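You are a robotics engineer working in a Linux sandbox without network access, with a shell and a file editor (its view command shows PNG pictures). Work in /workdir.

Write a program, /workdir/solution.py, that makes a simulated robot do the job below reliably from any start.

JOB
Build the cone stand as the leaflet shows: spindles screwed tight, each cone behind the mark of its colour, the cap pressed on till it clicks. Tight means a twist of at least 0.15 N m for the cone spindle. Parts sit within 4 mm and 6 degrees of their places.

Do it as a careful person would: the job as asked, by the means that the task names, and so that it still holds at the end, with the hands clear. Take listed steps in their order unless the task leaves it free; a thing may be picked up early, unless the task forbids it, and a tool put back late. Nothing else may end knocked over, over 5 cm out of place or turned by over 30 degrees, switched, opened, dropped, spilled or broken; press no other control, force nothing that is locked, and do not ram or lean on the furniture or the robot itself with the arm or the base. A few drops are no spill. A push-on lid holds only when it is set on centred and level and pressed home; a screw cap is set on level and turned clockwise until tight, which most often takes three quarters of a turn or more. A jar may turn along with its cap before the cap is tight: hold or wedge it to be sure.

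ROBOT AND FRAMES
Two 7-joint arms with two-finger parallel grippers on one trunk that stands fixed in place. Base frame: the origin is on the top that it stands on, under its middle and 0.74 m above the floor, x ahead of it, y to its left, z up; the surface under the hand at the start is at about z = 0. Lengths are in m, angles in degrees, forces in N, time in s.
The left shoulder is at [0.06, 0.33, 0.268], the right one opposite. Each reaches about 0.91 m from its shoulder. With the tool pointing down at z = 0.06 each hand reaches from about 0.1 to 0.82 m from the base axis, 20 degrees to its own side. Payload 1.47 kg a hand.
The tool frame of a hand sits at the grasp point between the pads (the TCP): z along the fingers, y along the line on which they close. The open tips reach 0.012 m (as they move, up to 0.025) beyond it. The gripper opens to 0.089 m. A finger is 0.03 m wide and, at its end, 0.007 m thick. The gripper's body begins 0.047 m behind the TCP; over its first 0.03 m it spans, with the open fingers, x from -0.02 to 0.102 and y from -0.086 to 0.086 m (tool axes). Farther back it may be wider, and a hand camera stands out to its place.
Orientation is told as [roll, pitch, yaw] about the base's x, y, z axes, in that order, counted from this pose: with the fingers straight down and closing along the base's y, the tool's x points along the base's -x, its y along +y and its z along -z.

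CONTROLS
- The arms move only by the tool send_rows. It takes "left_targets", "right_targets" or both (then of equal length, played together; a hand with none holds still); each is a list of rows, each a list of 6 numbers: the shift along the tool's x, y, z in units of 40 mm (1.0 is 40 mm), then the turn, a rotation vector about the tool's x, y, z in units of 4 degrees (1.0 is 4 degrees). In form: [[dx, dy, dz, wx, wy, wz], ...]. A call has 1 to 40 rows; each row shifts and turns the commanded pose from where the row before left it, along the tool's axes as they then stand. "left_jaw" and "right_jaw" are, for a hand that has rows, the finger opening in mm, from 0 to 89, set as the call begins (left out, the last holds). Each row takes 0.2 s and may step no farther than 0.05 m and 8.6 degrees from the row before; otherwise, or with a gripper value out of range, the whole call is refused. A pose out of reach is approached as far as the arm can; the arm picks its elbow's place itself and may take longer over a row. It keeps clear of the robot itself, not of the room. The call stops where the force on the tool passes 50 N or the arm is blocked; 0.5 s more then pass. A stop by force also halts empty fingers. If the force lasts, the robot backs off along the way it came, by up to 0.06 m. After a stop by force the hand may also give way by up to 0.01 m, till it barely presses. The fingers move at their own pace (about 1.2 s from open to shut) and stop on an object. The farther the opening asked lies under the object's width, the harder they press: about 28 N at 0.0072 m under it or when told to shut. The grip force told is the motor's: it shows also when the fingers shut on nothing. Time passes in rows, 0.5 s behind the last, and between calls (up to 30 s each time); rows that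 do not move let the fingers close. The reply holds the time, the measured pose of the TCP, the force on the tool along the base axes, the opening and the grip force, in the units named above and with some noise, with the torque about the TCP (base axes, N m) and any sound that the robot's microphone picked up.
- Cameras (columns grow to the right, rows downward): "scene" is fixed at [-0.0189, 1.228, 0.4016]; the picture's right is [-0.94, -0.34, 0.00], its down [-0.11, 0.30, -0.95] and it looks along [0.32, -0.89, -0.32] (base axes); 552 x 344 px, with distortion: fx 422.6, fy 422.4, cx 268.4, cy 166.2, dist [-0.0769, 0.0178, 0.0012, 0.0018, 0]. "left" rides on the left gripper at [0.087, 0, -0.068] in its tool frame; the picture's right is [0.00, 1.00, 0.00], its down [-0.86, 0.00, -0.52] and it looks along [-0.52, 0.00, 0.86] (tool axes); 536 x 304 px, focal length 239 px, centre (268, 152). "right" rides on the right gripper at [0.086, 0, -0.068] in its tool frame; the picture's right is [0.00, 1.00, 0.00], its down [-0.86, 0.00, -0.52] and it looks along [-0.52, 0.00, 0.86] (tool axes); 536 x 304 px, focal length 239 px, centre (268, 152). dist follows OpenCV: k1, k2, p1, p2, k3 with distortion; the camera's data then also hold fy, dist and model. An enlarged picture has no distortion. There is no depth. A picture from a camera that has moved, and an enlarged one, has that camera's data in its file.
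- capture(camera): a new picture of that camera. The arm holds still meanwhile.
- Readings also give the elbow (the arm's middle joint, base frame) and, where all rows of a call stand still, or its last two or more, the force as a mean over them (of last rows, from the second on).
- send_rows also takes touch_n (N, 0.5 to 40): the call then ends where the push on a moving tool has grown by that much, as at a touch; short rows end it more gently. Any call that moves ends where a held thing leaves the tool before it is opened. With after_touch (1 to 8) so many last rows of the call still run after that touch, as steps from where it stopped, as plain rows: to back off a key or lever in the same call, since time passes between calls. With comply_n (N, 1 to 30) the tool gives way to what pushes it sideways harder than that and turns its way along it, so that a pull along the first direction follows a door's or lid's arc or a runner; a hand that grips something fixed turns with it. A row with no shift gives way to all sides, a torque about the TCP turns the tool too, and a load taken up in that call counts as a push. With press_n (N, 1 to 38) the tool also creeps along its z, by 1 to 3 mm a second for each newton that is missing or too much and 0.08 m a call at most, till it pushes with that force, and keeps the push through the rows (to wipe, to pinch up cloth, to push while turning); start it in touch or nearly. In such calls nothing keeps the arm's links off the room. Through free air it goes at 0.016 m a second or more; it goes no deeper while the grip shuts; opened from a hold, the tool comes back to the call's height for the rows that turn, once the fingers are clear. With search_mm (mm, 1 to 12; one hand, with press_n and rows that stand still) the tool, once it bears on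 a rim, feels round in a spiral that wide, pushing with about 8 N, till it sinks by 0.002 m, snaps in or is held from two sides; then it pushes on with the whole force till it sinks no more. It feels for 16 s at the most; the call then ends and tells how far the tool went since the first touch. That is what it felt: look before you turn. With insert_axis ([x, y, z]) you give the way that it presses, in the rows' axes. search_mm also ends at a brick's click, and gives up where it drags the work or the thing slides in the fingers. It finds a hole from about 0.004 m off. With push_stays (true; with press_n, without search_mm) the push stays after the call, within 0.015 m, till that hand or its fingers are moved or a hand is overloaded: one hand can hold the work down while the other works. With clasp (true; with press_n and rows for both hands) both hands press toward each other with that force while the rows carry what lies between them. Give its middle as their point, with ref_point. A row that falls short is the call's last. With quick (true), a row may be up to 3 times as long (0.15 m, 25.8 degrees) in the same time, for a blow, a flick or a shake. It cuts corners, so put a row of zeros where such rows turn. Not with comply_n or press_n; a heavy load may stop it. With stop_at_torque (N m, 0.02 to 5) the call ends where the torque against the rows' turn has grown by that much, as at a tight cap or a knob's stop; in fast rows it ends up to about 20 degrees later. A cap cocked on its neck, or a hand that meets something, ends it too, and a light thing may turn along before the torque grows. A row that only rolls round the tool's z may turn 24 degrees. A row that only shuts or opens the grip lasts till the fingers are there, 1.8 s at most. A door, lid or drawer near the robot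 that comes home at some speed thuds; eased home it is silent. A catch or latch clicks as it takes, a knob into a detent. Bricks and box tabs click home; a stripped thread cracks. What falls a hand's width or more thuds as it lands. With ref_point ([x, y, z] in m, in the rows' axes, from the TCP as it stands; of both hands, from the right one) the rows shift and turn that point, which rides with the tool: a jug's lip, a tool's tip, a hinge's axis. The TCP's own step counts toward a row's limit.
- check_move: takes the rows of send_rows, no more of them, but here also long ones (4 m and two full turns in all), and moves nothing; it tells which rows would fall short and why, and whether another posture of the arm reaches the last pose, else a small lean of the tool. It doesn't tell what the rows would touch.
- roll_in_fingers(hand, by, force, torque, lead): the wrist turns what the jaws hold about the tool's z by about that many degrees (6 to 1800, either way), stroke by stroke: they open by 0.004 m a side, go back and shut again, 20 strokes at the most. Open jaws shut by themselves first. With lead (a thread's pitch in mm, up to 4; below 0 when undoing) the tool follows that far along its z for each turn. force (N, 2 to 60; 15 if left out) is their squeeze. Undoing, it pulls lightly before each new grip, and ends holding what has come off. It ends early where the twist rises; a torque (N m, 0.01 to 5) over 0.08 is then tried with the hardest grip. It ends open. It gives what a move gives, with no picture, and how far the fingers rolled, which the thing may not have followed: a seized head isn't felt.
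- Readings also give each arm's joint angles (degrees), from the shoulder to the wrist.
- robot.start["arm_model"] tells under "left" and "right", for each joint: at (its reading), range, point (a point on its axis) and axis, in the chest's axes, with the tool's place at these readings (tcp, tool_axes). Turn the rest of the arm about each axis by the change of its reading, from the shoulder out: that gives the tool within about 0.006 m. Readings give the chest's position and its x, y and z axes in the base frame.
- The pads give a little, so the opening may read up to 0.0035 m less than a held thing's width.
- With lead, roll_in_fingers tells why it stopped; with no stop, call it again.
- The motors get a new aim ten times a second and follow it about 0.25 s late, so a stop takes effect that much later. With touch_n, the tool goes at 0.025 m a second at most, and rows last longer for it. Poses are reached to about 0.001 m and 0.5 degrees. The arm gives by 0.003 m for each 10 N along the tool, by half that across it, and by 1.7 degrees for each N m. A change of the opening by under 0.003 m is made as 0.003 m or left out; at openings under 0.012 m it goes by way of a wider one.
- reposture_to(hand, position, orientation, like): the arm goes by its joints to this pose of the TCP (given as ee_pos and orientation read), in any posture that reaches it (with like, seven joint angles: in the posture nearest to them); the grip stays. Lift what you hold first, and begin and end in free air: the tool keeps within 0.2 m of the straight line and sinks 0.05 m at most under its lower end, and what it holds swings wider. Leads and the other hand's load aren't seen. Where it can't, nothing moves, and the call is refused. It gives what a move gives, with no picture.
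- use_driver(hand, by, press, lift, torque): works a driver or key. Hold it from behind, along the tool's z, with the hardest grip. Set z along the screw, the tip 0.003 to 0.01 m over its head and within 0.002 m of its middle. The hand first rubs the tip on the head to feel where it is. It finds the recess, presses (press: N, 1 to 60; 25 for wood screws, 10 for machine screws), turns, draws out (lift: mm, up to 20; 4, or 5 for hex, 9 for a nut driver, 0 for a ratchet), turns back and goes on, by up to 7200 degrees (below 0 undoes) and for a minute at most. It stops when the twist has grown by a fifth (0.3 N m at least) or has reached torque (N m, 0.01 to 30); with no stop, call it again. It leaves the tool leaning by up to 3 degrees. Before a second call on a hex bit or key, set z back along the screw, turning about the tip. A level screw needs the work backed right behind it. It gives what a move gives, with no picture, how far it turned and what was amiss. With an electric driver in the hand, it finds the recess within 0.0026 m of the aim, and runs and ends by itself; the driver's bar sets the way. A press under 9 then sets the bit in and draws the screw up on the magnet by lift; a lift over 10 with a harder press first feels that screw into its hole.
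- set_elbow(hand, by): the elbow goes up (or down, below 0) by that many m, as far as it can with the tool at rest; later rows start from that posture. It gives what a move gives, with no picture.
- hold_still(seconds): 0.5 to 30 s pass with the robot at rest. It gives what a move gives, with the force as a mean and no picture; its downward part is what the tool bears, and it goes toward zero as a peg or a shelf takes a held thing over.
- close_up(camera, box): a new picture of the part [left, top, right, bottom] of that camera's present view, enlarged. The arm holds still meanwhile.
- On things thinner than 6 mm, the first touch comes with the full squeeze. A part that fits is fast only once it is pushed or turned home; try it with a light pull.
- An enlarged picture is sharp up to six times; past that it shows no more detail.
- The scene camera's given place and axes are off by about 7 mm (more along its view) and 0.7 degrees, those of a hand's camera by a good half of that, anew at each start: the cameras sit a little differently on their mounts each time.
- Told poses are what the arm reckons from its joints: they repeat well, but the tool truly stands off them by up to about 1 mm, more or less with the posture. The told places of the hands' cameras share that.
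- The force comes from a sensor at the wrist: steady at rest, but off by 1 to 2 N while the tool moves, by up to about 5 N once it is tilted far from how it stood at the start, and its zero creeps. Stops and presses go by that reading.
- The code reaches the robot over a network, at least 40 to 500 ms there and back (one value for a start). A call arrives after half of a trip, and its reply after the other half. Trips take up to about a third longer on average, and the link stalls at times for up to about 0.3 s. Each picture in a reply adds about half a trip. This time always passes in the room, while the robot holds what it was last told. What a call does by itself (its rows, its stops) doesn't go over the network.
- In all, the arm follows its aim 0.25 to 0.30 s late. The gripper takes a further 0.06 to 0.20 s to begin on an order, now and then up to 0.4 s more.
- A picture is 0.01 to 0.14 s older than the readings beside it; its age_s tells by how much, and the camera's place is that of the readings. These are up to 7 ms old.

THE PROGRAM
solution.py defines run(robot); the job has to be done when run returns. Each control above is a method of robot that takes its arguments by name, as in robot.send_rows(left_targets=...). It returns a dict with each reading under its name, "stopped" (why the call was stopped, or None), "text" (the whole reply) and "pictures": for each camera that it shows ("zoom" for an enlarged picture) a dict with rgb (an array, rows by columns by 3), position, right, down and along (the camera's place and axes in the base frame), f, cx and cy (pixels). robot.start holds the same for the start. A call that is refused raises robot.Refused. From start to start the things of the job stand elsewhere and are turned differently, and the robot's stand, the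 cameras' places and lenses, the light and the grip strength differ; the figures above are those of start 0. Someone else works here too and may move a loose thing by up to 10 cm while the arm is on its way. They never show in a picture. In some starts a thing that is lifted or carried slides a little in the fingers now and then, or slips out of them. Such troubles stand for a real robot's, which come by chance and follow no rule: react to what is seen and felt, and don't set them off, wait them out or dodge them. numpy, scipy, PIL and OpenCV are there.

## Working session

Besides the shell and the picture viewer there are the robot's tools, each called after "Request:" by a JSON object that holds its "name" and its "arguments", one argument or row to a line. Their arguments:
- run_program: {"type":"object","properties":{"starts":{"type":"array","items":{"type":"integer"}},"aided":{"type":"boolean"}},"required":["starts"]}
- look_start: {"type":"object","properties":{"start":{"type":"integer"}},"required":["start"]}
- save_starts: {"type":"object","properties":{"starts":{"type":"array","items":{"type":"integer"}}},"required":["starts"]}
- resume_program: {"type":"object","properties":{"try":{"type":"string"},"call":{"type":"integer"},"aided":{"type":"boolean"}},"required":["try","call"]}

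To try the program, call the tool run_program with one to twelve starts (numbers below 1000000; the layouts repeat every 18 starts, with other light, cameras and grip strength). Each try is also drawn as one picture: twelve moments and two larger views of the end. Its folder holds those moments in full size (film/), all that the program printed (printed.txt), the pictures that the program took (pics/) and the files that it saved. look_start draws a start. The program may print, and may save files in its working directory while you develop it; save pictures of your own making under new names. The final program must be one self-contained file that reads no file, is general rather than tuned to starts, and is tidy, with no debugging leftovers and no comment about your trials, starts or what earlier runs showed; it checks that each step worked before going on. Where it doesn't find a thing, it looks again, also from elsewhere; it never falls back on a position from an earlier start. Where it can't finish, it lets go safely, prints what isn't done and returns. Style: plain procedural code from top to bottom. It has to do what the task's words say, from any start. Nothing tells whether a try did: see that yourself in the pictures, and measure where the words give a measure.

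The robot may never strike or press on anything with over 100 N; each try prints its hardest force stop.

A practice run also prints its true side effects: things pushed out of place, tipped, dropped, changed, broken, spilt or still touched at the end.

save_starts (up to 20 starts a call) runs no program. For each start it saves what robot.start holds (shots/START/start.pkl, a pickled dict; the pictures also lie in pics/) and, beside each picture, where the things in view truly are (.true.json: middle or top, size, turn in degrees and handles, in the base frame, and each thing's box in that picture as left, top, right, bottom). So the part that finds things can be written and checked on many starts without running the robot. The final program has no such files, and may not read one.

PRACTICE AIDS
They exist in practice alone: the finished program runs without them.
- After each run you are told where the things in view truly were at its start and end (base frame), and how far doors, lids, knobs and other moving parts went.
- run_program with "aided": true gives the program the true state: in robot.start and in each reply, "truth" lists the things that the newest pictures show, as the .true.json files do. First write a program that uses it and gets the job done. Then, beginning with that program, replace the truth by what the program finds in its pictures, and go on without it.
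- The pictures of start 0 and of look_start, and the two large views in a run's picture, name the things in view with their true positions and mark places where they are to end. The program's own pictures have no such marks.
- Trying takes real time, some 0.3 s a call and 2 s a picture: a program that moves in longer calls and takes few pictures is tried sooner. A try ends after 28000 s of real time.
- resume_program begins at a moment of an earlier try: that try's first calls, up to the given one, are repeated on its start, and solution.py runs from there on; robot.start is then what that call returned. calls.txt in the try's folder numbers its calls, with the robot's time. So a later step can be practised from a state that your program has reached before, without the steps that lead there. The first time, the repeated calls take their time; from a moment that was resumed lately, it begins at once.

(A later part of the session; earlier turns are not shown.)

```bash
cd /workdir && cat src/55_look.py src/57_fallen.py
```

```text
# ---------------------------------------------------------------- looking round

HIGH = 0.40


def home(hand, azimuth, radius):
    """A high pose, in this direction from the shoulder, from which the camera looks down on the table."""
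    return (shift(*state.arms[hand].shoulder[:2], HIGH) @ turn(z=azimuth) @ shift(x=radius)
            @ turn(z=180) @ DOWN @ turn(y=15))


def bearing(hand, point):
    return heading(point - state.arms[hand].shoulder)


def look_from(hand, pose):
    travel(hand, pose)
    return take(hand)


def overlooks(hand, point):
    """Free poses from which the point is seen from above, each from another side."""
    radius = norm((point - state.arms[hand].shoulder)[:2])
    poses = (home(hand, bearing(hand, point) + swing, np.clip(radius + beyond, 0.22, 0.45))
             for swing, beyond in ((0, 0.03), (-30, 0.08), (30, 0.08), (0, -0.1), (-60, 0), (60, 0), (0, 0.2)))
    return (pose for pose in poses if is_free(hand, pose))


def find(kind, point, views):
    """Finds a thing of this kind in the views, to which more from round the point are added while it is in doubt."""
    found = detect(kind, views)
    for pose in overlooks(state.main, point):
        if found and (len(views) > 1 or found[0].evidence > 0.7):
            break
        if not any(is_like(view.tool, pose, 0.01, 3) for view in views):
            views.append(look_from(state.main, pose))
            found = detect(kind, views)
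    if not found:
        raise Failed("no %s is to be seen" % kind)
    return found[0]


def rise(hand):
    """Goes straight up, above everything on the table or as far as the arm has room."""
    back_out(hand)
    way, angles = [], joints(hand)
    for pose in line_of(tcp(hand), raised(tcp(hand), max(0, HIGH - tcp(hand)[2, 3])), 0.04)[1:]:
        angles = posture(hand, pose, angles)
        if angles is None or awkwardness(angles) > awkwardness(joints(hand)) + 1.5:
            break
        if clearance(arm_balls(hand, angles), solids(standing_things())) < 0.015:
            break
        way.append(pose)
    if way and apart(way[-1], tcp(hand)) > 0.01:
        move(hand, way[-1])


def put(thing, pose):
    """Gives the thing a new pose, and takes along what is built on it."""
    for rider in state.things:
        if rider.carrier is thing:
            put(rider, pose @ inv(thing.pose) @ rider.pose)
    thing.pose = pose


def notice_changes(view):
    """Follows the loose things that the view shows to have been moved. Tells whether there were any."""
    changed = False
    for thing in standing_things():
        if thing.kind in GRIPS and not thing.carrier:
            sighting = match_resting(new_thing(thing.kind, thing.pose), view, 0.006)
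            if sighting.share > 0.5 and sighting.support < 0.35:
                thing.lost = True
                found = [t for t in detect(thing.kind, [view]) if 0.01 < norm(middle(t) - middle(thing)) < 0.13]
                thing.lost = False
                if found and found[0].evidence > 0.6:
                    thing.pose, changed = found[0].pose, True
    return changed


def viewpoint(hand, point, distance, swing, off_axis=18):
    """The upright tool pose that has the point before its camera, turned by `swing` from facing the arm."""
    yaw = heading(point - state.arms[hand].shoulder) + 180 + swing
    ray = distance * np.array([-np.sin(np.radians(off_axis)), 0, np.cos(np.radians(off_axis))])
    return shift(*point) @ turn(z=yaw) @ DOWN @ shift(*-(state.mounts[hand][:3, 3] + ray))


def is_free(hand, pose):
    angles = posture(hand, pose)
    return (angles is not None and awkwardness(angles) < 3
            and path_clearance(hand, angles, line_of(pose, raised(pose, 0.15), 0.03)) > 0.025)


def calibrate(record, viewpoints):
    """Looks at the base from further sides, and finds its pose together with the camera's true mount."""
    hand, base = state.main, state.base
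    for distance, swing, off_axis in viewpoints:
        pose = viewpoint(hand, middle(base), distance, swing, off_axis)
        if not is_free(hand, pose):
            continue
        travel(hand, pose)
        frame = shift(*middle(base))
        sighting = match(new_thing("base", base.pose), take(hand, features(base), 0.02), frame,
                         [0.01, 0.01, 0.01, 0.5, 0.5, 3], [0.014, 0.014, 0, 0, 0, 0])
        if sighting.support > 0.45:
            close = np.abs(sighting.misses) < 1.5
            sighting.points, sighting.planes = sighting.points[close], sighting.planes[close]
            record.sightings.append(sighting)
            state.mounts[hand] = record.mount
            solve(base, record.pose, record.sightings, frame, resting_spread(base), 0.02,
                  [0.002, 0.002, 0.005, 0.3, 0.3, 0.3], 0.0003)


def park(hand):
    """Draws the hand in, turns it away from the work as far as the room allows, and stands the arm up."""
    away = 1 if hand == "left" else -1
    for azimuth in (70, 35, 0, -35):
        way = [home(hand, a, 0.2) for a in np.linspace(bearing(hand, tcp(hand)[:3, 3]), away * azimuth, 6)]
        if all(is_free(hand, pose) for pose in way):
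            travel(hand, way[-1])
            return move(hand, raised(home(hand, away * azimuth, 0.22), 0.25))


def turn_further(hand):
    """Turns a parked arm on, if there is room, so that the housing at its shoulder points away from the work."""
    way = np.linspace(joints(hand), np.r_[-130, joints(hand)[1:]], 30)
    poses = forward(hand, way)[1]
    if path_clearance(hand, way, poses) > 0.025:
        reposture(hand, poses[-1], way[-1])


def find_base():
    """Looks down with both hands, first from the directions in which they stand."""
    views, first = [], {hand: bearing(hand, tcp(hand)[:3, 3]) for hand in HANDS}
    for hand in HANDS:
        rise(hand)
    for part, radius in ((1, 0.27), (0.5, 0.24), (0, 0.24), (1, 0.33)):
        views += [look_from(hand, home(hand, part * first[hand], radius)) for hand in HANDS]
        found = detect("base", views)
        if found and found[0].evidence > 0.6:
            return found[0]
    raise Failed("no base is to be seen")


def kit_area():
    """The stretch of table that the kit and its leaflet take up."""
    points = [apply(thing.pose, corners(thing)) for thing in standing_things() if thing.kind in ("base", "leaflet")]
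    return ConvexHull(np.vstack(points + [middle(thing) for thing in standing_things() if thing.kind in GRIPS])[:, :2])


def beyond_kit(points):
    return (np.asarray(points)[..., :2] @ state.area.equations[:, :2].T + state.area.equations[:, 2]).max(-1)


def find_parts(behind, views):
    """Adds the kit's parts to the known things. One that is not found counts as lost till it is needed."""
    for side in (-0.26, 0.28):
        poses = overlooks(state.main, apply(state.base.pose, [side, 0.03, 0]))
        views += [look_from(state.main, pose) for pose in itertools.islice(poses, 1)]
    for kind in ("red cone", "yellow cone", "rack", "dish", "dish", "bar",
                 "lower pole", "upper pole", "spindle", "spindle", "cap"):
        try:
            thing = find(kind, behind, views)
        except Failed:
            thing = new_thing(kind, shift(*behind))
            thing.lost = True
        state.things.append(thing)
    state.area = kit_area()


def survey():
    """Finds the kit, chooses the hand that builds, and measures how its camera sits."""
    state.things, state.bulges = [], []
    base = state.base = find_base()
    state.things.append(base)
    hand = state.main = min(HANDS, key=lambda h: norm(middle(base) - state.arms[h].shoulder))
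    idle = other(hand)
    travel(idle, home(idle, bearing(idle, tcp(idle)[:3, 3]), 0.2))

    views, behind = [], apply(base.pose, [0, 0.14, 0])
    leaflet = find("leaflet", behind, views)
    backdrop = shift(*leaflet.pose[:2, 3]) @ turn(z=heading(base.pose[:, 0]))
    state.things += [leaflet, new_thing("backdrop", backdrop)]
    park(idle)
    if norm(middle(base) - state.arms[idle].shoulder) < 0.65:
        turn_further(idle)
    state.bulges = [SimpleNamespace(pose=shift(*arm_balls(idle, joints(idle))[0, :2]), pieces=BULGE)]

    record = SimpleNamespace(mount=state.mounts[hand], pose=base.pose, sightings=[])
    calibrate(record, [(0.36, 0, 15), (0.34, 80, 25), (0.34, -80, 25)])
    find_parts(behind, views)
    calibrate(record, [(0.2, -50, 15), (0.2, 0, 25), (0.2, 50, 15)])
    if len(record.sightings) < 3:
        raise Failed("the base could not be measured")
    for thing in standing_things():
        if thing.kind not in ("base", "backdrop"):
            match_resting(thing, max(views, key=lambda view: outline(thing, view).share))
    state.red_side = red_side(base, views)


def red_side(base, views):
    """On which side of the base's middle its red mark lies: -1 or 1."""
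    votes = 0
    for view, side in itertools.product(views, (-1, 1)):
        pixel = project(view, apply(base.pose, np.array([side * MARK_X, MARK_Y, SLAB_TOP]) / 1000))
        if inside(view, pixel):
            x, y = pixel.round().astype(int)
            votes += side * (int(colour_mask(view, "red")[y, x]) - int(colour_mask(view, "yellow")[y, x]))
    if not votes:
        raise Failed("the colours of the marks could not be told")
    return np.sign(votes)


# ---------------------------------------------------------------- finding a part that may have fallen

CELL = 0.005
# For parts with ends much alike: points among which the underside has a dark hollow, and points on its plain face.
UNDERSIDES = {"cap": (lathe((3, 0), (5.8, 0)), lathe((8.8, 0))),
              "bar": (np.vstack([block(width, 19, 0, 0) for width in np.linspace(9.5, 14, 16)]),
                      np.vstack([block(width, 19, 0, 0) for width in (2, 5, 17, 19)]))}


def votes_of(view, kind):
    """For each pixel: 1 if it may show the part, below 0 if it has another colour with nothing in the way."""
    colour = PATCHES[kind].colour
    pixels = np.mgrid[1:view.size[0]:4, 1:view.size[1]:4].T
    covered = hidden(view, on_level(view, pixels.reshape(-1, 2), 0.02), new_thing(kind, shift(z=-1)))
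    covered = cv2.resize(covered.reshape(pixels.shape[:2]).astype(np.float32), view.size.tolist())
    strange = ndimage.binary_fill_holes(strange_pixels(view, colour)).astype(np.uint8)
    too_wide = np.ones([int(1.6 * view.f * np.ptp(corners(new_thing(kind, None))[:, 1]) / camera(view)[2, 3])] * 2)
    strange[cv2.dilate(cv2.erode(strange, too_wide), too_wide, iterations=2) > 0] = 0
    return cv2.GaussianBlur(np.where(colour_mask(view, colour) | strange, strange, 0.7 * (covered - 1)), (0, 0), 1.5)


def vote_grid(kind, views, corner, counts):
    """The views' votes for the cells of a grid, leaving out those in known things."""
    cells = corner + CELL * np.indices(counts).reshape(3, -1).T
    votes = np.zeros(len(cells))
    for view in views:
        pixels = project(view, cells)
        shown = inside(view, pixels, 1)
        x, y = pixels[shown].round().astype(int).T
        votes[shown] += votes_of(view, kind)[y, x]
    for planes, bottom, ceiling in solids(standing_things() + fixtures()):
        near = np.flatnonzero(((cells > bottom) & (cells < ceiling)).all(1))
        votes[near[(cells[near] @ planes[:, :3].T + planes[:, 3]).max(1) < 0]] = -1
    return votes.reshape(counts)


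def coloured_poses(kind, views, point):
    """The poses round the point, in any attitude, at which the part would best fill its colour."""
    corner = np.r_[point[:2] - 0.35, CELL / 2]
    votes = np.pad(vote_grid(kind, views, corner, (141, 141, 46)), 20, constant_values=-len(views))
    core, found = PATCHES[kind].core, []
    turns = Rotation.random(3000, random_state=0).as_matrix()
    steps = ((core - core.mean(0)) @ turns.transpose(0, 2, 1) / CELL).round().astype(int)
    seeds = np.argwhere(ndimage.maximum_filter(votes, 3) > 1.1)
    seeds = seeds[(votes[tuple(seeds.T)] > -0.3) & (seeds.sum(1) % 2 == 0)]
    seeds = seeds[::len(seeds) // 2500 + 1]
    scores = np.array([votes[tuple((seed + steps).T)].mean(0) for seed in seeds]).reshape(-1, len(turns))
    for k in np.argsort(-scores.max(1)):
        pose = shift(*corner + CELL * (seeds[k] - 20))
        pose[:3, :3] = turns[scores[k].argmax()]
        if scores[k].max() > 0.4 and all(apart(pose, earlier) > 0.025 for earlier in found):
            found.append(pose)
    return [pose @ shift(*-core.mean(0)) for pose in found[:5]]


def look_alikes(kind, pose):
    """The poses at which the part would fill about the same room."""
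    centre = shift(*PATCHES[kind].core.mean(0))
    if kind == "cap":
        turns = [turn(), turn(y=180)] + [turn(z=yaw) @ turn(y=tilt) for tilt in (50, 98, 140)
                                         for yaw in range(0, 360, 45)]
        return [level(pose @ centre) @ attitude @ inv(centre) for attitude in turns]
    if kind == "bar":
        turns = [turn(x=angle) for angle in range(0, 360, 45)]
    else:
        turns = [turn(x=flip) @ turn(z=spin) for flip in (0, 180)
                 for spin in ((0, 30, 60) if kind.endswith("pole") else [0])]
    return [pose @ centre @ attitude @ inv(centre) for attitude in turns]


def squared(kind, pose):
    """The same pose of a round or square part, with its x axis pointing down as far as it can."""
    step = 180 if kind == "bar" else 90 if kind.endswith("pole") else 1
    return min((pose @ turn(z=spin) for spin in range(0, 360, step)), key=lambda spun: spun[2, 0])


def underside_score(thing, views):
    """Above zero if the views show the part's hollow on the end at which its pose has it, below if on the other."""
    score, centre = 0, shift(*PATCHES[thing.kind].core.mean(0))
    ends = (1, thing.pose), (-1, thing.pose @ centre @ turn(x=180) @ inv(centre))
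    for view, (sign, pose) in itertools.product(views, ends):
        hollow, plain = (apply(pose, points / 1000) for points in UNDERSIDES[thing.kind])
        sight = pose[:3, 3] - camera(view)[:3, 3]
        facing = sight @ pose[:3, 2] / norm(sight)
        is_sharp = norm(sight) / view.f < 0.0004
        if facing > 0.25 and is_sharp and inside(view, project(view, plain)).all():
            dark, light = (ndimage.map_coordinates(view.smooth.sum(2), project(view, points).T[::-1], order=1)
                           for points in (hollow, plain))
            shown = 1 - hidden(view, plain, thing).mean()
            score += sign * facing * shown * np.clip(0.8 - np.percentile(dark, 15) / np.median(light), -0.15, 0.15)
    return np.clip(score, -0.1, 0.1)


def match_views(kind, pose, views, spread):
    """The part fitted to several views at once. Its `evidence` tells how well they agree."""
    thing = new_thing(kind, pose)
    for reach in (0.008, 0.005, 0.003, 0.002, 0.001):
        solve(thing, thing.pose, [edges(thing, view, reach) for view in views], shift(*middle(thing)),
              spread, reach / 4, play=0.0003)
    sightings = [edges(thing, view, 0.002) for view in views]
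    hits = sum(np.exp(-0.5 * (s.misses / max(1, 0.0005 / s.pixel)) ** 2).sum() for s in sightings)
    thing.evidence = hits / (sum(s.shown for s in sightings) + 60)
    if kind in UNDERSIDES:
        thing.evidence += underside_score(thing, views)
    return thing


def match_fallen(kind, pose, views):
    """The part fitted in any attitude; or as it would rest on the table, if that agrees about as well."""
    thing = match_views(kind, pose, views, [0.01, 0.01, 0.01, 10, 10, 10])
    thing.pose = squared(kind, thing.pose)
    for attitude in RESTS[kind]:
        yaw = heading((thing.pose @ inv(attitude))[:, 0])
        rest = shift(*middle(thing)[:2]) @ turn(z=yaw) @ on_table(kind, attitude)
        if is_like(rest, thing.pose, 0.015, 25):
            resting = match_views(kind, rest, views, [0.01, 0.01, 0, 0, 0, 10])
            resting.evidence += 0.05
            return max(thing, resting, key=lambda option: option.evidence)
    return thing


def best_match(kind, poses, views):
    return max((match_fallen(kind, pose, views) for pose in poses), key=lambda thing: thing.evidence)


def go_round(point, distances, count):
    """Takes the camera to free places from which it sees the point, each from another side. Yields at each."""
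    for swing in (0, 70, -70, -135, 135, 35, -35):
        poses = (viewpoint(state.main, point, distance, swing, 28) for distance in distances)
        pose = next((pose for pose in poses if is_free(state.main, pose)), None)
        if count and pose is not None and attempt(travel, state.main, pose):
            count -= 1
            yield


def candidates(kind, point):
    """What looks like such a part in whole pictures from round the point, the likeliest first."""
    views = [take(state.main) for _ in go_round(point, (0.48, 0.56), 4)]
    if not views:
        return []
    poses = coloured_poses(kind, views, point) + [thing.pose for thing in detect(kind, views)[:3]]
    found = [best_match(kind, look_alikes(kind, pose)[:8], views) for pose in poses]
    return sorted((thing for thing in found if thing.evidence > 0.27 and beyond_kit(middle(thing)) < 0.25),
                  key=lambda thing: -thing.evidence)


def examine(candidate):
    """The candidate's pose as enlarged pictures show it; None if they show no such part."""
    kind, views = candidate.kind, []
    state.things.append(candidate)
    try:
        for _ in go_round(middle(candidate), (0.38, 0.48, 0.56), 3):
            views.append(take(state.main, features(candidate), 0.02))
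            if kind == "bar":
                views.append(take(state.main, [middle(candidate)], 0.03))
    finally:
        state.things.pop()
    if len(views) > 1:
        best = best_match(kind, look_alikes(kind, candidate.pose), views)
        along = np.linalg.svd(PATCHES[kind].core - PATCHES[kind].core.mean(0))[2][0]
        best = best_match(kind, [best.pose @ shift(*by * along) for by in np.linspace(-0.03, 0.03, 7)], views)
        if best.evidence > 0.45:
            return best.pose
    return None


def find_part(thing):
    """Looks for a part where it was last known, and then farther off. It may lie in any way, on anything."""
    last, seen = np.r_[middle(thing)[:2], 0.02], []
    set_jaw(state.main, 0.089)
    ring = sorted((apply(shift(*last) @ turn(z=angle), [0.25, 0, 0]) for angle in range(0, 360, 60)), key=beyond_kit)
    for point in [last] + [point for point in ring if beyond_kit(point) < 0.15]:
        fresh = (found for found in candidates(thing.kind, point) if all(norm(middle(found) - s) > 0.02 for s in seen))
        for candidate in itertools.islice(fresh, 2):
            seen.append(middle(candidate))
            pose = examine(candidate)
            if pose is not None:
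                return same_way_round(thing, pose)
    raise Failed("no %s is to be seen" % thing.kind)


def same_way_round(thing, pose):
    """The lower pole's ends look alike. A pole topples about its foot, so that is the end that has moved less."""
    if thing.kind != "lower pole":
        return pose
    return min(pose, squared(thing.kind, pose @ shift(z=0.15) @ turn(x=180)),
               key=lambda option: norm((option - thing.pose)[:2, 3]) - 0.05 * option[2, 2])


def find_again(thing):
    for hand in HANDS:
        rise(hand)
    put(thing, find("base", middle(thing), []).pose if thing is state.base else find_part(thing))
    thing.lost = False
```

```bash
cd /workdir && cat src/60_plan.py src/70_handle.py
```

```text
# ---------------------------------------------------------------- choosing grasps

TILTS = (0, 10, 20, 30, 37, 45, 55, 65, 75, 90, 105, 120, 135, 143, 150, 160, 170, 180)
DEPTHS = (0.011, 0.008, 0.0055, 0.003, 0.001, -0.001)


def hold(frame, width, rank, depths=DEPTHS, margins=(0.008, 0.004)):
    """A place for the fingers on a thing: how far their tips may go past it, and the room to leave at each side."""
    return SimpleNamespace(frame=frame @ DOWN, width=width / 1000, rank=rank, depths=depths, margins=margins)


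def holds_round(width, heights, spin):
    """Holds across a thing's axis, at these heights (in mm) and all round it."""
    return [hold(shift(z=height / 1000) @ turn(z=angle), width, rank)
            for rank, height in enumerate(heights) for angle in range(0, 360, spin)]


def grip(width, upright, tumbled=(), spin=20, slant=45):
    """A thing's holds when it is upright and when it has tumbled, and how far the hand may slant at it."""
    return SimpleNamespace(upright=holds_round(width, upright, spin), tumbled=holds_round(width, tumbled, spin),
                           spin=spin, slant=slant)


GRIPS = {"dish": grip(24, [10], slant=25),
         "spindle": grip(22, [73], [45, 62, 28, 10]),
         "red cone": grip(52, [132], [95, 120, 70]),
         "yellow cone": grip(52, [132], [95, 120, 70]),
         "lower pole": grip(16, [126, 138], [100, 75, 125, 50, 25, 140, 10], spin=90),
         "upper pole": grip(16, [120], [95, 70, 120, 50], spin=90),
         "bar": grip(24, [13], spin=180, slant=25),
         "cap": grip(25, [13], [9, 6, 12])}
GRIPS["bar"].tumbled += [
    hold(shift(x / 1000, 0, 0.008) @ turn(x=side) @ turn(z=spin) @ shift(z=(across if side % 180 else 16) / 2000),
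         16 if side % 180 else across, abs(x) / 30, [0.007], [0.004])
    for x, across in ((0, 24), (32, 12), (-32, 12), (58, 12), (-58, 12))
    for side in range(0, 360, 90) for spin in (0, 180)]
GRIPS["cap"].tumbled += [hold(shift(z=0.009) @ turn(x=side), 18, 5) for side in (90, -90)]
# Attitudes from which a part that has tumbled drops into a rest nearer to upright.
TIPPED = {"bar": [turn(x=angle) for angle in (45, -45, 135, -135)], "cap": [turn(y=25), turn(y=112)]}
BACK_OFF = 0.085


def padded_hand(opening):
    spheres = hand_balls(opening)
    spheres[spheres[:, 3] > 0.01, 3] += 0.004
    return spheres


def hand_room(pose, opening, width, room, own):
    """The least room round the hand at a grasp or a release, and on its ways there and away."""
    opened, back = padded_hand(opening), pose @ shift(z=-BACK_OFF)
    least = min(clearance(moved_balls(pose, opened), room + own), clearance(moved_balls(pose, hand_balls(width)), room))
    for way, obstacles in ((line_of(pose, back), room + own), (line_of(back, raised(back, 0.2), 0.02), room),
                           (line_of(pose, raised(pose, 0.2)), room)):
        if least > 0:
            least = min(least, clearance(moved_balls(way, opened), obstacles))
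    return least


def stance(hand, pose, hover, things):
    """How awkward the arm is at the pose, and its joint angles at the hover before it; None if it cannot.

    A pose like one at which something has gone wrong counts as more awkward.
    """
    found = postures(hand, pose)
    if not len(found):
        return None
    cost = awkwardness(found) + np.abs(found[:, 6]) / 200
    body = moved_balls(pose, HAND_BODY[HAND_BODY[:, 2] > -0.16])
    room = things + solids([TABLE, MAST, state.arms[other(hand)].column] + state.bulges)
    for k in np.argsort(cost)[:24:3]:
        links = arm_balls(hand, found[k])
        if clearance(links, room) < 0.015 or ball_clearance(body, links[:12]) < 0.005:
            continue
        angles = posture(hand, hover, found[k])
        if angles is not None and np.abs(angles - found[k]).max() < 60:
            setbacks = sum(is_like(tried, pose, 0.02, angle) for tried in state.tried for angle in (15, 50, 181))
            return SimpleNamespace(cost=cost[k] + setbacks, angles=angles)
    return None


def surroundings(thing):
    """The other things, the same with the robot's fixed parts, and all of that with the table."""
    things = solids([t for t in standing_things() if t is not thing])
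    return things, things + solids(fixtures()), things + solids(fixtures() + [TABLE])


def crowding(pose, opening, others):
    return 3 * max(0, 1 - clearance(moved_balls(pose, padded_hand(opening)), others) / 0.012)


def grasps_by(thing, holds, steepest):
    """The ways to take the thing by these holds with the hand no more slanted than that."""
    things, others, room = surroundings(thing)
    own, found = solids([thing]), []
    for place, tilt in itertools.product(holds, {*TILTS, *np.negative(TILTS[:-1])}):
        frame = place.frame @ turn(y=tilt)
        world = thing.pose @ frame
        slant, roll = lean(world @ DOWN), np.degrees(np.arcsin(min(abs(world[2, 1]), 1)))
        if slant > steepest + 0.5 or roll > (25 if GRIPS[thing.kind].spin < 90 else 50):
            continue
        for margin, depth in itertools.product(place.margins, place.depths):
            if depth * abs(np.sin(np.radians(tilt))) + 0.012 * abs(np.cos(np.radians(tilt))) < 0.0028:
                continue
            grasp, opening = frame @ shift(z=depth - finger_tip(place.width)), place.width + 2 * margin
            pose = thing.pose @ grasp
            if hand_room(pose, opening, place.width, room, own) < 0.0012:
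                continue
            cost = slant / 30 + roll / 10 + place.rank * 0.4 + (margin < 0.008) + crowding(pose, opening, others)
            arm = stance(state.main, pose, pose @ shift(z=-BACK_OFF), things)
            if arm:
                found.append(SimpleNamespace(hand=state.main, grasp=grasp, width=place.width, opening=opening, tilt=tilt,
                                             angles=arm.angles, cost=cost + arm.cost,
                                             may_fit=thing.kind not in TIPPED or holds is GRIPS[thing.kind].upright))
            break
    return found


def pickups(thing):
    """Every way to take hold of the thing where it is, the best first."""
    spec = GRIPS[thing.kind]
    found = grasps_by(thing, spec.upright, spec.slant + lean(thing.pose)) if lean(thing.pose) < 30 else []
    if lean(thing.pose) >= 30 or (not found and not is_on_table(thing)):
        found = grasps_by(thing, spec.tumbled, 56)
    return sorted(found, key=lambda pickup: pickup.cost)


def is_on_table(thing):
    return abs(apply(thing.pose, corners(thing))[:, 2].min()) < 0.002


def best_transfer(thing, choices, goals, rise):
    """The best of the pickups with which the thing can be set down at one of the goal poses, or None."""
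    things, others, room = surroundings(thing)
    best, known = None, {}
    for pickup, goal in itertools.product(choices, goals):
        if best and pickup.cost >= best.cost:
            break
        if lean(goal) > 10 and thing.kind != "bar":
            goal = goal @ turn(z=-heading(pickup.grasp[:, 2]))
        pose = goal @ pickup.grasp
        key = (pickup.hand, pickup.opening, *(pose[:3].ravel() * 2000).round())
        if key not in known:
            known[key] = None
            if lean(pose @ DOWN) < 70 and hand_room(pose, pickup.opening, pickup.width, room, []) > 0.0012:
                known[key] = stance(pickup.hand, pose, raised(pose, rise), things)
        if known[key]:
            cost = pickup.cost + known[key].cost + crowding(pose, pickup.opening, others) + lean(pose @ DOWN) / 60
            if not best or cost < best.cost:
                best = SimpleNamespace(pickup=pickup, goal=goal, rise=rise, angles=known[key].angles, cost=cost)
    return best


def spot_costs(thing, spots):
    """For places on the table: how poor each is, the room round it, and how far it lies beyond the kit's area."""
    others = surroundings(thing)[1]
    room = np.array([min(clearance(np.array([[*spot, 0.01, 0]]), others, 0.12) + 0.04,
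                         clearance(np.array([[*spot, 0.15, 0]]), others, 0.16)) for spot in spots])
    radius = norm(spots - state.arms[state.main].shoulder[:2], axis=1)
    beyond = beyond_kit(spots)
    return (0.16 - room + np.maximum(np.abs(radius - 0.37) - 0.07, 0) + 3 * np.maximum(beyond, 0)) / 0.03, room, beyond


def open_spots(thing):
    """Bare places on the table among the kit's parts, those with most room and in easy reach first."""
    low, high = state.area.min_bound, state.area.max_bound
    spots = np.mgrid[low[0]:high[0]:0.02, low[1]:high[1]:0.02].reshape(2, -1).T
    cost, room, beyond = spot_costs(thing, spots)
    chosen = []
    for k in np.argsort(cost + norm(spots - middle(thing)[:2], axis=1) / 0.2):
        if room[k] > 0.08 and beyond[k] < 0 and all(norm(spots[k] - spot) > 0.07 for spot in chosen):
            chosen.append(spots[k])
    return chosen[:6]


def righting_cost(thing, pose):
    """How much trouble is left till the thing, set down at this pose, stands upright."""
    if lean(pose) < 50:
        return 0
    further = 6 * (lean(pose) > 140)
    if thing.kind == "bar":
        return 4 + further
    things, others, _ = surroundings(thing)
    grasp = shift(*middle(new_thing(thing.kind, pose))[:2], 0.03) @ turn(z=heading(pose[:, 2])) @ DOWN @ turn(y=30)
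    arm = stance(state.main, grasp, grasp @ shift(z=-BACK_OFF), things)
    return further + (arm.cost + 3 * crowding(grasp, 0.04, others) + 3 if arm else 20)


def plan_detour(thing, choices, rested):
    """A transfer to an open place from which the thing is easier to take, upright if that can be; or None."""
    plans = []
    for rank, spot in enumerate(open_spots(thing)):
        for attitude, tips in [(a, False) for a in RESTS[thing.kind]] + [(a, True) for a in TIPPED.get(thing.kind, [])]:
            if lean(attitude) > lean(rested) + 30 or (tips and lean(attitude) > lean(rested) - 10):
                continue
            goals = [shift(*spot) @ turn(z=yaw) @ on_table(thing.kind, attitude) for yaw in range(0, 360, 20)]
            delay = 4 * (lean(rested) > 30 and abs(lean(attitude) - lean(rested)) < 20 and thing.kind in TIPPED)
            ways = [(0, goals)] if lean(attitude) < 50 else [(righting_cost(thing, goal), [goal]) for goal in goals]
            for later, some in sorted(ways, key=lambda way: way[0])[:8]:
                plan = best_transfer(thing, choices, some, 0.04)
                if plan:
                    plan.cost, plan.tips = max(plan.cost, later + delay) + 0.2 * later + 0.3 * rank, tips
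                    plans.append(plan)
        if plans and rank > 1:
            break
    return min(plans, key=lambda plan: plan.cost, default=None)


def shoving_pose(thing, along, attitude, height):
    """The pose, in this attitude, with the shut fingertips this high and just behind the thing."""
    spheres, own = hand_balls(0), solids([thing])
    turned = moved_balls(attitude, spheres)
    tip = apply(attitude, [0, 0, finger_tip(0)])
    pose = shift(*(middle(thing) - tip)[:2], height - (turned[:, 2] - turned[:, 3]).min()) @ attitude
    while clearance(moved_balls(pose, spheres), own) < 0.004:
        pose = shift(*-0.003 * along) @ pose
    return pose


def plan_shove(thing):
    """The best straight push with the shut fingers that brings a hemmed-in thing into the open; or None."""
    things, others, room = surroundings(thing)
    points = apply(thing.pose, corners(thing)[::3])
    body, is_lying = np.c_[points, np.zeros(len(points))], 30 < lean(thing.pose) < 150
    squeeze = min(clearance(body, others), 0.003) - 0.003
    axis, lanes, plans = heading(thing.pose[:, 2 if is_lying else 0]), [], []
    for swing, length in itertools.product(range(0, 360, 30), (0.04, 0.06, 0.08, 0.1, 0.12)):
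        along = turn(z=axis + swing)[:3, 0]
        if clearance(moved_balls(line_of(np.eye(4), shift(*length * along)), body), others) > squeeze:
            cost = spot_costs(thing, (middle(thing) + length * along)[None, :2])[0][0]
            lanes.append((cost + length / 0.1 + 2 * is_lying * (swing % 180 > 0), swing, length))
    for cost, swing, length in sorted(lanes)[:8]:
        along = turn(z=axis + swing)[:3, 0]
        for yaw, tilt, roll, height in itertools.product((0, 180, 90, 270), (0, 20, -20, 35, -35), (0, 20, -20),
                                                         (0.004, 0.015)):
            own_cost = cost + np.hypot(tilt, roll) / 40 + (yaw % 180 > 0) + (height > 0.01) / 2
            if height > top(thing) - 0.007 or any(plan.cost < own_cost for plan in plans):
                continue
            start = shoving_pose(thing, along, turn(z=axis + swing + yaw) @ DOWN @ turn(y=tilt) @ turn(x=roll), height)
            end = shift(*(length + 0.004) * along) @ start
            if all(hand_room(pose, 0, 0, room, []) > 0.002 for pose in line_of(start, end, 0.03)):
                arms = [stance(state.main, pose, pose @ shift(z=-BACK_OFF), things) for pose in (start, end)]
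                if all(arms):
                    plans.append(SimpleNamespace(start=start, end=end, angles=arms[0].angles,
                                                 cost=own_cost + max(arm.cost for arm in arms)))
    return min(plans, key=lambda plan: plan.cost, default=None)


# ---------------------------------------------------------------- taking and setting down

def look_at(hand, thing, span):
    """Measures a resting thing anew. If it is not where it was, it counts as lost."""
    before = thing.pose
    sighting = match_resting(thing, take(hand, features(thing)), span)
    if sighting.shown < 20:
        thing.pose = before
    elif sighting.support < 0.4:
        thing.pose, thing.lost = before, True
        raise Failed("the %s is not where it was" % thing.kind)


def pick(thing, pickup):
    """Takes hold of the thing, looking at it again on the way down, and lifts it clear."""
    hand, planned = pickup.hand, middle(thing)
    state.tried.append(thing.pose @ pickup.grasp)
    travel(hand, thing.pose @ pickup.grasp @ shift(z=-BACK_OFF), pickup.angles)
    set_jaw(hand, pickup.opening)
    if notice_changes(take(hand)):
        raise Failed("something has been moved")
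    look_at(hand, thing, 0.012)
    if norm(middle(thing) - planned) > 0.005:
        state.tried.pop()
        raise Failed("the %s has shifted" % thing.kind)
    if not can_move(hand, thing.pose @ pickup.grasp):
        raise Failed("the arm cannot come at the %s that way" % thing.kind)

    state.retreats[hand] = tcp(hand)
    for back, step in ((0.045, 0.005), (0, 0.003)):
        goal = thing.pose @ pickup.grasp @ shift(z=-back)
        if not creep(hand, goal, step):
            raise Failed("the fingers met something on the way to the %s" % thing.kind)
        seen = thing.pose
        look_at(hand, thing, 0.004)
        if not back and apart(seen, thing.pose) > 0.002:
            move(hand, thing.pose @ pickup.grasp, 0.002, touch_n=5)
    set_jaw(hand, 0)
    if abs(gap(hand) - pickup.width) > 0.006:
        set_jaw(hand, pickup.opening)
        thing.lost = True
        raise Failed("the fingers did not close on the %s" % thing.kind)

    # The pads centre the thing and square it up, all but its pitch between them.
    pads = shift(z=finger_tip(gap(hand)) - 0.008)
    off = inv(thing.pose @ pickup.grasp @ pads) @ tcp(hand) @ pads
    grasp = pickup.grasp @ pads @ shift(off[0, 3], 0, off[2, 3]) @ turn(y=rotation_vector(off)[1]) @ inv(pads)
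    state.loads[hand] = SimpleNamespace(**{**vars(pickup), "grasp": grasp, "cost": 0},
                                        thing=thing, rested=thing.pose, tries=0)
    taken, state.retreats[hand] = tcp(hand), None
    if move(hand, raised(taken, 0.04), 0.005, touch_n=15)["stopped"]:
        move(hand, taken, 0.003, touch_n=15)
        let_go(hand)
        thing.lost = True
        raise Failed("the %s does not come up freely" % thing.kind)
    state.tried.pop()


def measure_load(hand):
    """Finds how the held thing sits between the fingers now. Tells whether it could be made out."""
    load = state.loads[hand]
    thing, before = load.thing, load.thing.pose
    pads = tcp(hand) @ shift(z=finger_tip(gap(hand)) - 0.008)
    view, best = take(hand, features(thing), 0.015), None
    for spread, span in (([0.0007, 0.0002, 0.0004, 0.2, 0.6, 0.2], [0.001, 0, 0, 0, 0, 0]),
                         ([0.003, 0.0003, 0.003, 0.7, 4, 0.5], [0.006, 0, 0.006, 0, 6, 0]),
                         ([0.008, 0.0005, 0.010, 1.5, 12, 1], [0.012, 0, 0.018, 0, 20, 0])):
        thing.pose = before
        sighting = match(thing, view, pads, spread, span)
        if not best or sighting.support > best.support + 0.07:
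            best = sighting
        if best.support > 0.9:
            break
    thing.pose = best.pose if best.support > 0.45 else before
    load.grasp = inv(thing.pose) @ tcp(hand)
    return best.support > 0.45


def lower(hand, by, push=3):
    """Goes down, slowly at the end, till it has come that far or pushes with that force. Tells which."""
    start = state.aims[hand]
    slow = raised(start, -max(0, by - 0.011))
    poses = line_of(start, slow, 0.003)[1:] + line_of(slow, raised(start, -by), 0.001)[1:]
    return bool(send(hand, poses, touch_n=push)["stopped"])


def let_go(hand):
    load, state.loads[hand] = state.loads[hand], None
    set_jaw(hand, load.opening)
    state.retreats[hand] = tcp(hand) @ shift(z=-BACK_OFF)


def retreat(hand):
    """Draws the hand back from where it worked. A held thing that will not come along is let go."""
    load, pose = state.loads[hand], state.retreats[hand]
    if pose is None:
        return
    if load and move(hand, pose, 0.003, touch_n=6)["stopped"]:
        load.thing.lost = True
        let_go(hand)
    pose, state.retreats[hand] = state.retreats[hand], None
    move_freely(hand, pose, step=0.015)


def set_down(hand, plan):
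    """Sets the held thing on a bare place of the table."""
    load = state.loads[hand]
    thing = load.thing
    state.tried.append(plan.goal @ load.grasp)
    travel(hand, raised(plan.goal @ load.grasp, plan.rise), plan.angles)
    state.retreats[hand] = tcp(hand)
    measure_load(hand)
    if not move(hand, raised(plan.goal @ load.grasp, 0.008), 0.004, touch_n=4)["stopped"]:
        if not lower(hand, 0.011, 2):
            lower(hand, 0.011, 2)
    thing.pose = shift(*(thing.pose - plan.goal)[:2, 3]) @ plan.goal
    thing.detours += 1
    state.tried.pop()
    let_go(hand)
    if plan.tips:
        thing.lost = True
        move(hand, shift(*-0.022 * tcp(hand)[:2, 2]) @ state.aims[hand], 0.002, touch_n=8)
        state.retreats[hand] = tcp(hand) @ shift(z=-BACK_OFF)
    retreat(hand)
    if thing.lost:
        find_again(thing)
    else:
        look_at(hand, thing, 0.012)


def carry(thing, plan):
    pick(thing, plan.pickup)
    set_down(plan.pickup.hand, plan)


def shove(thing, plan):
    """Pushes the thing along the table with the shut fingers, and finds it again."""
    hand, planned = state.main, thing.pose
    state.tried.append(plan.start)
    travel(hand, plan.start @ shift(z=-BACK_OFF), plan.angles)
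    set_jaw(hand, 0)
    look_at(hand, thing, 0.012)
    state.retreats[hand] = tcp(hand)
    start, end = (shift(*(thing.pose - planned)[:3, 3]) @ pose for pose in (plan.start, plan.end))
    if apart(start, plan.start) > 0.005 or move(hand, start, 0.004, touch_n=5)["stopped"]:
        raise Failed("the fingers cannot get behind the %s" % thing.kind)
    move(hand, end, 0.004, touch_n=6)
    thing.pose, thing.lost = shift(*(tcp(hand) - start)[:2, 3]) @ thing.pose, True
    thing.detours += 1
    state.retreats[hand] = shift(*(start - end)[:3, 3] / 10) @ tcp(hand) @ shift(z=-BACK_OFF)
    retreat(hand)
    find_again(thing)


def put_aside(hand):
    """Frees the hand: what it holds goes to an open place or, failing that, back to where it was taken."""
    load = state.loads[hand]
    if load:
        back = SimpleNamespace(goal=load.rested, rise=0.04, angles=None, tips=False)
        set_down(hand, plan_detour(load.thing, [load], load.rested) or back)
```

```bash
cd /workdir && cat src/80_job.py
```

```text
# ---------------------------------------------------------------- putting parts in their places

def fit(carrier, height, entry):
    """What a part sits on, at which height, and how far above that it first meets it (in mm)."""
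    return SimpleNamespace(carrier=carrier, height=height / 1000, entry=entry / 1000)


FITS = {"dish": fit("base", SLAB_TOP, 24), "spindle": fit("base", 32, 12.4),
        "red cone": fit("base", 20, 107), "yellow cone": fit("base", 20, 107),
        "lower pole": fit("base", SLAB_TOP, 34), "upper pole": fit("lower pole", 122, 28),
        "bar": fit("upper pole", 140, 24), "cap": fit("upper pole", 156, 8)}
LOOK_HEIGHT = 0.045


def carrier_of(kind):
    return all_of(FITS[kind].carrier)[0]


def place_of(kind, side):
    """The pose that the part is to have, with its x axis along the base."""
    carrier = carrier_of(kind).pose
    quarter = 90 * round(heading((inv(carrier) @ state.base.pose)[:, 0]) / 90)
    return carrier @ turn(z=quarter) @ shift(side * STUD_X / 1000, 0, FITS[kind].height)


def part_at(kind, side):
    return next((thing for thing in all_of(kind) if thing.carrier and thing.side == side), None)


def plan_fitting(thing, choices, side):
    """The best way to bring the thing to its place with one of these grasps, or None."""
    place = place_of(thing.kind, side)
    goals = [place @ turn(z=spin) for spin in range(0, 360, GRIPS[thing.kind].spin)]
    plan = best_transfer(thing, [choice for choice in choices if choice.may_fit], goals,
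                         FITS[thing.kind].entry + LOOK_HEIGHT)
    if plan:
        plan.spin = inv(place) @ plan.goal
    return plan


def make_room(kind):
    """Moves a part to an open place now if the hand could hardly come at it beside the finished stand."""
    thing = all_of(kind)[0]
    state.things.append(new_thing("finished stand", state.base.pose))
    later = [pickup for pickup in pickups(thing) if pickup.hand == state.main and pickup.cost < 6]
    state.things.pop()
    plan = not later and plan_detour(thing, pickups(thing), thing.pose)
    if plan:
        carry(thing, plan)


def take_part(kind, side):
    """Gets a part into the hand so that it can go to its place, setting it up anew if that is easier."""
    for hand, load in state.loads.items():
        if load:
            load.tries += 1
            plan = measure_load(hand) and load.tries < 3 and plan_fitting(load.thing, [load], side)
            if plan and plan.cost < 6 and load.thing.kind == kind:
                return plan
            put_aside(hand)
    for _ in range(5):
        options = [(thing, pickups(thing)) for thing in all_of(kind) if not thing.carrier and not thing.lost]
        plans = [(plan.cost, thing, plan, None) for thing, choices in options
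                 for plan in [plan_fitting(thing, choices, side)] if plan]
        if all(cost > 5 for cost, *_ in plans):
            plans += [(plan.cost + 0.5 + 3 * thing.detours, thing, plan, carry) for thing, choices in options
                      for plan in [plan_detour(thing, choices, thing.pose)] if plan]
        if all(cost > 9 for cost, *_ in plans):
            plans += [(plan.cost / 2 + 8 + 3 * thing.detours, thing, plan, shove) for thing, _ in options
                      for plan in [plan_shove(thing)] if plan]
        if not plans:
            break
        _, thing, plan, preparation = min(plans, key=lambda entry: entry[0])
        if not preparation:
            pick(thing, plan.pickup)
            return plan
        preparation(thing, plan)
    raise Failed("there is no way to take the %s" % kind)


def step_aside(hand, thing):
    """Moves the hand sideways, if need be, till its load does not hide the thing."""
    load, start, options = state.loads[hand], state.aims[hand], []
    for side in (0, 0.04, -0.04, 0.08, -0.08):
        pose = start @ shift(y=side)
        angles = posture(hand, pose, joints(hand))
        if not side or (angles is not None and path_clearance(hand, angles, line_of(start, pose)) > 0.012):
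            load.thing.pose = pose @ inv(load.grasp)
            options.append((min(outline(thing, blank_view(hand, pose)).share, 0.45), -abs(side), side))
    check_load(hand)
    if max(options)[2]:
        move(hand, start @ shift(y=max(options)[2]))


def measure_carrier(hand, kind):
    """Measures anew what a part of this kind is to sit on."""
    carrier = carrier_of(kind)
    before, points = carrier.pose, features(carrier)
    if carrier is state.base:
        frame, spread = before, [0.002, 0.002, 0, 0, 0, 0.7]
    else:
        frame, spread = state.base.pose @ shift(z=0.035), [0.0005, 0.0005, 0.0005, 0.7, 0.7, 1.2]
    view = take(hand, points[points[:, 2] > points[:, 2].max() - 0.06], 0.025)
    sighting = match(carrier, view, frame, spread, [0.006, 0.006, 0, 0, 0, 0])
    measured, carrier.pose = carrier.pose, before
    if sighting.shown >= 30 and sighting.support < 0.4:
        state.base.lost = True
        raise Failed("the %s is not where it was" % carrier.kind)
    sight = camera(view)[:3, 3] - before[:3, 3]
    is_from_above = sight[2] > 0.6 * norm(sight)
    if sighting.shown >= 30 and (is_from_above or carrier is not state.base or apart(measured, before) > 0.004):
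        put(carrier, measured)


def hops(hand, goal, entry):
    """Lowers the held part at its place and tells how far it got past the rim.

    Asked again, it lifts the part and tries the likeliest spot that is left. A small dip means that the hole is near.
    """
    load = state.loads[hand]
    thing = load.thing
    spots = np.mgrid[-0.005:0.005:41j, -0.005:0.005:41j].reshape(2, -1).T
    sight = (middle(thing) - (tcp(hand) @ state.mounts[hand])[:3, 3])[:2]
    along = spots @ sight / norm(sight)
    chance = np.exp(-0.5 * ((spots ** 2).sum(1) - 0.6 * along ** 2) / 0.001 ** 2)
    if move(hand, raised(goal, entry + 0.005) @ load.grasp, 0.005, touch_n=5)["stopped"]:
        raise Failed("the %s met something above its place" % thing.kind)
    depths = []
    for _ in range(60):
        offset = spots[cv2.blur(chance.reshape(41, 41), (3, 3)).argmax()]
        height = max(thing.pose[2, 3] - goal[2, 3], entry - 0.001) + 0.002
        over = shift(*offset, height) @ goal @ load.grasp
        send(hand, [raised(state.aims[hand], max(0, (over - state.aims[hand])[2, 3])), over, over])
        lower(hand, height - entry + 0.006)
        landed = (thing.pose - goal)[:3, 3]
        if landed[2] > entry + 0.004:
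            raise Failed("the %s met something above its place" % thing.kind)
        depths.append(entry - landed[2])
        yield depths[-1]
        distance = norm(spots - landed[:2], axis=1)
        chance *= 1 - 0.9 * np.exp(-(distance / 0.0007) ** 4)
        if depths[-1] > np.median(depths) + 0.0006:
            chance *= 1 + 20 * np.exp(-(distance / 0.001) ** 4)
    raise Failed("the %s does not go into its place" % thing.kind)


def slide_home(hand, goal, entry):
    """Finds the hole or peg with the held part and lets the part down to its seat, giving way where it sticks."""
    thing = state.loads[hand].thing
    rest = steady_force(hand)
    next(sunk for sunk in hops(hand, goal, entry) if sunk > 0.004)
    for _ in range(8):
        lower(hand, max(thing.pose[2, 3] - goal[2, 3], 0) + 0.002, 4)
        if thing.pose[2, 3] - goal[2, 3] < 0.003:
            return
        push = steady_force(hand) - rest
        move(hand, shift(*np.clip(push[:2] / 3000, -0.001, 0.001), 0.001) @ tcp(hand))
    raise Failed("the %s jams above its place" % thing.kind)


def settle_in(thing, side):
    """Looks, from up to three sides, whether a part that is not in sight elsewhere sits in its place."""
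    hand, kind = state.main, thing.kind
    place = place_of(kind, side)
    for pose in itertools.chain([None], itertools.islice(overlooks(hand, place[:3, 3]), 2)):
        if pose is not None:
            travel(hand, pose)
        probe = new_thing(kind, place)
        spread = [0.001, 0.001, 0.004, 1, 1, 2 * (GRIPS[kind].spin >= 90)]
        sighting = match(probe, take(hand, features(probe)), place, spread, [0.002, 0.002, 0.008, 0, 0, 0])
        off = inv(place) @ probe.pose
        highest = 0.004 + (FITS[kind].entry if kind in ("spindle", "cap") else 0)
        if sighting.shown >= 40 and sighting.support > 0.5 and off[2, 3] < highest and lean(off) < 5:
            thing.pose, thing.carrier, thing.side, thing.lost = place, carrier_of(kind), side, False
            return True
    return False


def put_on(kind, side):
    hand, entry = state.main, FITS[kind].entry
    plan = take_part(kind, side)
    load = state.loads[hand]
    planned = plan.goal @ load.grasp
    state.tried.append(planned)
    travel(hand, raised(planned, plan.rise), plan.angles)
    if not measure_load(hand):
        raise Failed("the %s cannot be made out between the fingers" % kind)
    step_aside(hand, carrier_of(kind))
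    measure_carrier(hand, kind)
    goal = place_of(kind, side) @ plan.spin
    if not is_like(goal @ load.grasp, planned, 0.008, 4):
        raise Failed("the %s has slid between the fingers, or its place has shifted" % kind)
    state.retreats[hand] = raised(goal @ load.grasp, plan.rise)
    move_freely(hand, state.retreats[hand])
    if kind == "spindle":
        start_thread(hand, goal, entry)
    elif kind == "cap":
        push_on(hand, goal, entry)
    else:
        slide_home(hand, goal, entry)
    let_go(hand)
    load.thing.lost = True
    retreat(hand)
    if not settle_in(load.thing, side):
        raise Failed("the %s is not seen in its place" % kind)
    state.tried.pop()


# ---------------------------------------------------------------- screwing and pressing

PITCH = 0.00125
TIGHT = 0.15


def start_thread(hand, goal, entry):
    """Sets the held spindle over its stud, where the thread keeps it upright."""
    next(sunk for sunk in hops(hand, goal, entry) if sunk > 0.002)
    lower(hand, 0.003)


def sweep(hand, centre, room, sign):
    """How far the hand can turn that way about its own axis."""
    arm, angle = state.arms[hand], 0
    while abs(angle) < 110:
        further = angle + 10 * sign
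        if (abs(joints(hand)[6] + further * arm.signs[6] * arm.tool[2, 2]) > 150
                or clearance(moved_balls(centre @ turn(z=further), hand_balls(0.03)), room) < 0.012):
            break
        angle = further
    return angle


def roll(hand, centre, end, step, pitch=0.0, **options):
    """Turns the hand about its axis to this angle from the centre pose. Tells whether something stopped it."""
    start = rotation_vector(inv(centre) @ state.aims[hand])[2]
    poses = [centre @ turn(z=angle) @ shift(z=(angle - start) * pitch / 360)
             for angle in np.linspace(start, end, int(abs(end - start) / step) + 2)]
    return bool(send(hand, poses, **options)["stopped"])


def twist(hand):
    return state.reading[hand + "_moment"][2]


def pull_tight(hand, rest):
    """Turns on in small steps. Returns the twist that two of the readings reached."""
    twists = [0, 0]
    for _ in range(14):
        send(hand, [state.aims[hand] @ turn(z=3)])
        twists = sorted(twists + [twist(hand) - rest])
        if twists[-2] > 1.6 * TIGHT:
            break
    return twists[-2]


def tighten(spindle):
    """Screws the spindle down stroke by stroke, till the twist is well above what the job asks."""
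    hand = state.main
    pickup = next((p for p in pickups(spindle) if p.hand == hand and p.tilt == 0), None)
    if not pickup:
        raise Failed("the hand cannot come at the spindle from above")
    state.tried.append(spindle.pose @ pickup.grasp)
    travel(hand, spindle.pose @ pickup.grasp @ shift(z=-BACK_OFF), pickup.angles)
    set_jaw(hand, pickup.opening)
    measure_carrier(hand, "spindle")
    centre, state.retreats[hand] = spindle.pose @ pickup.grasp, tcp(hand)
    if not creep(hand, centre, 0.005):
        raise Failed("the fingers met something on the way to the spindle")
    first, last = (sweep(hand, centre, surroundings(spindle)[2], sign) for sign in (-1, 1))
    turned, is_down, wanted = 0, False, 1.4 * TIGHT
    while last - first > 45 and turned < 4000:
        roll(hand, centre, first, 23)
        act("hold_still", seconds=0.5)
        rest, reached = twist(hand), 0
        set_jaw(hand, 0)
        if gap(hand) < 0.012:
            spindle.carrier, spindle.lost = None, True
            raise Failed("the spindle is not between the fingers")
        if is_down:
            reached, wanted = pull_tight(hand, rest), max(wanted - 0.01, 1.1 * TIGHT)
            is_down = reached > TIGHT / 2
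        else:
            is_down = roll(hand, centre, last, 14, PITCH, stop_at_torque=0.1)
        turned += last - first
        set_jaw(hand, 0.028)
        state.retreats[hand] = tcp(hand) @ shift(z=-BACK_OFF)
        if reached > wanted:
            print("The spindle is tight at %.2f N m." % reached)
            spindle.done = True
            state.tried.pop()
            retreat(hand)
            return measure_carrier(hand, "spindle")
    raise Failed("the spindle does not get tight")


def has_clicked():
    sounds = [line for line in state.reading["text"].splitlines() if line.startswith("heard")]
    return any("snap" in line or "click" in line for line in sounds)


def push_down(hand, thing, most):
    """Pushes down millimetre by millimetre, up to that force. A click marks the thing as done."""
    rest = force(hand)[2]
    for _ in range(30):
        send(hand, [raised(state.aims[hand], -0.001)])
        thing.done |= has_clicked()
        if force(hand)[2] - rest > (min(most, 12) if thing.done else most):
            break
    send(hand, [raised(tcp(hand), 0.0005)])


def push_on(hand, goal, entry):
    """Sets the held cap on the pole's tip and pushes it as hard as the fingers hold it."""
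    cap = state.loads[hand].thing
    for sunk in hops(hand, goal, entry):
        if sunk > 0.0015:
            push_down(hand, cap, 15)
            if cap.done or cap.pose[2, 3] - goal[2, 3] < entry / 2:
                return


def press_home(cap):
    """Presses on the cap with the shut fingertips till it clicks."""
    hand = state.main
    yaw = bearing(hand, middle(cap)) + 180
    over = shift(*middle(cap)[:2], top(cap) + finger_tip(0) + 0.01) @ turn(z=yaw) @ DOWN
    travel(hand, raised(over, 0.04))
    set_jaw(hand, 0)
    state.retreats[hand] = tcp(hand)
    move(hand, over, 0.005, touch_n=3)
    lower(hand, 0.009)
    push_down(hand, cap, 32)
    retreat(hand)
    if not cap.done:
        raise Failed("no click was heard")


# ---------------------------------------------------------------- the job

def begin(robot):
    vars(state).clear()
    state.robot, state.reading = robot, robot.start
    state.things, state.bulges, state.tried, state.greys = [], [], [], {}
    state.loads, state.retreats = dict.fromkeys(HANDS), dict.fromkeys(HANDS)
    state.aims = {hand: tcp(hand) for hand in HANDS}
    state.arms = {hand: straight_arm(robot.start["arm_model"][hand], robot.start["chest position"]) for hand in HANDS}
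    state.mounts = {hand: mount_of(hand, robot.start["pictures"][hand]) for hand in HANDS}
    state.lenses = {hand: new_view(hand, robot.start["pictures"][hand]) for hand in HANDS}
    state.red_side = 1


def open_steps():
    """The leaflet's steps that are not done yet, in its order."""
    steps = [("dish", -1), ("dish", 1), ("spindle", -1), ("spindle", 1), ("yellow cone", -state.red_side),
             ("red cone", state.red_side), ("lower pole", 0), ("upper pole", 0), ("bar", 0), ("cap", 0)]
    return [step for step in steps if not (part_at(*step) and part_at(*step).done)]


def recover(kind, side=None):
    """Takes the hands out of the work, and finds the base and the parts of this kind again if they are lost."""
    for hand in HANDS:
        if state.retreats[hand] is not None and not state.loads[hand]:
            set_jaw(hand, max(gap(hand), 0.03))
        retreat(hand)
    for thing in [state.base] + all_of(kind):
        may_be_in = thing.kind == kind and side is not None and not part_at(kind, side)
        if thing.lost and not (may_be_in and settle_in(thing, side)):
            find_again(thing)


def prepare(kind):
    recover(kind)
    for hand in HANDS:
        put_aside(hand)
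    make_room(kind)


def do_step(kind, side):
    recover(kind, side)
    if not part_at(kind, side):
        put_on(kind, side)
    part = part_at(kind, side)
    if kind == "spindle":
        tighten(part)
    if kind == "cap" and not part.done:
        press_home(part)
    part.done = True


def persist(tries, action, *arguments):
    """Does the action, beginning anew when it fails. Tells whether it was done."""
    return any(attempt(action, *arguments) for _ in range(tries))


def inspect():
    """Looks over the stand. A part that is not seen in its place counts as not done."""
    hand = state.main
    views = [look_from(hand, pose) for pose in itertools.islice(overlooks(hand, middle(state.base)), 3)]
    for part in state.things:
        if part.carrier:
            sightings = [match_resting(new_thing(part.kind, part.pose), view, 0.004) for view in views]
            supports = [sighting.support for sighting in sightings if sighting.share > 0.3]
            if supports and max(supports) < 0.3:
                part.carrier, part.lost, part.done = None, True, False


def stand_back(hand):
    """Lets go of what is still held and takes the hand clear of the work."""
    retreat(hand)
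    put_aside(hand)
    rise(hand)
    if hand == state.main:
        park(hand)


def build():
    for _ in range(2):
        while open_steps():
            if not persist(8, do_step, *open_steps()[0]):
                return
        persist(2, inspect)
        if not open_steps():
            return


def run(robot):
    begin(robot)
    if persist(3, survey):
        for kind in ("bar", "cap"):
            persist(3, prepare, kind)
        build()
        for hand in HANDS:
            persist(3, stand_back, hand)
    for kind, side in open_steps():
        print("Not done: the %s%s." % (kind, ("", " on the second stud", " on the first stud")[side]))
```

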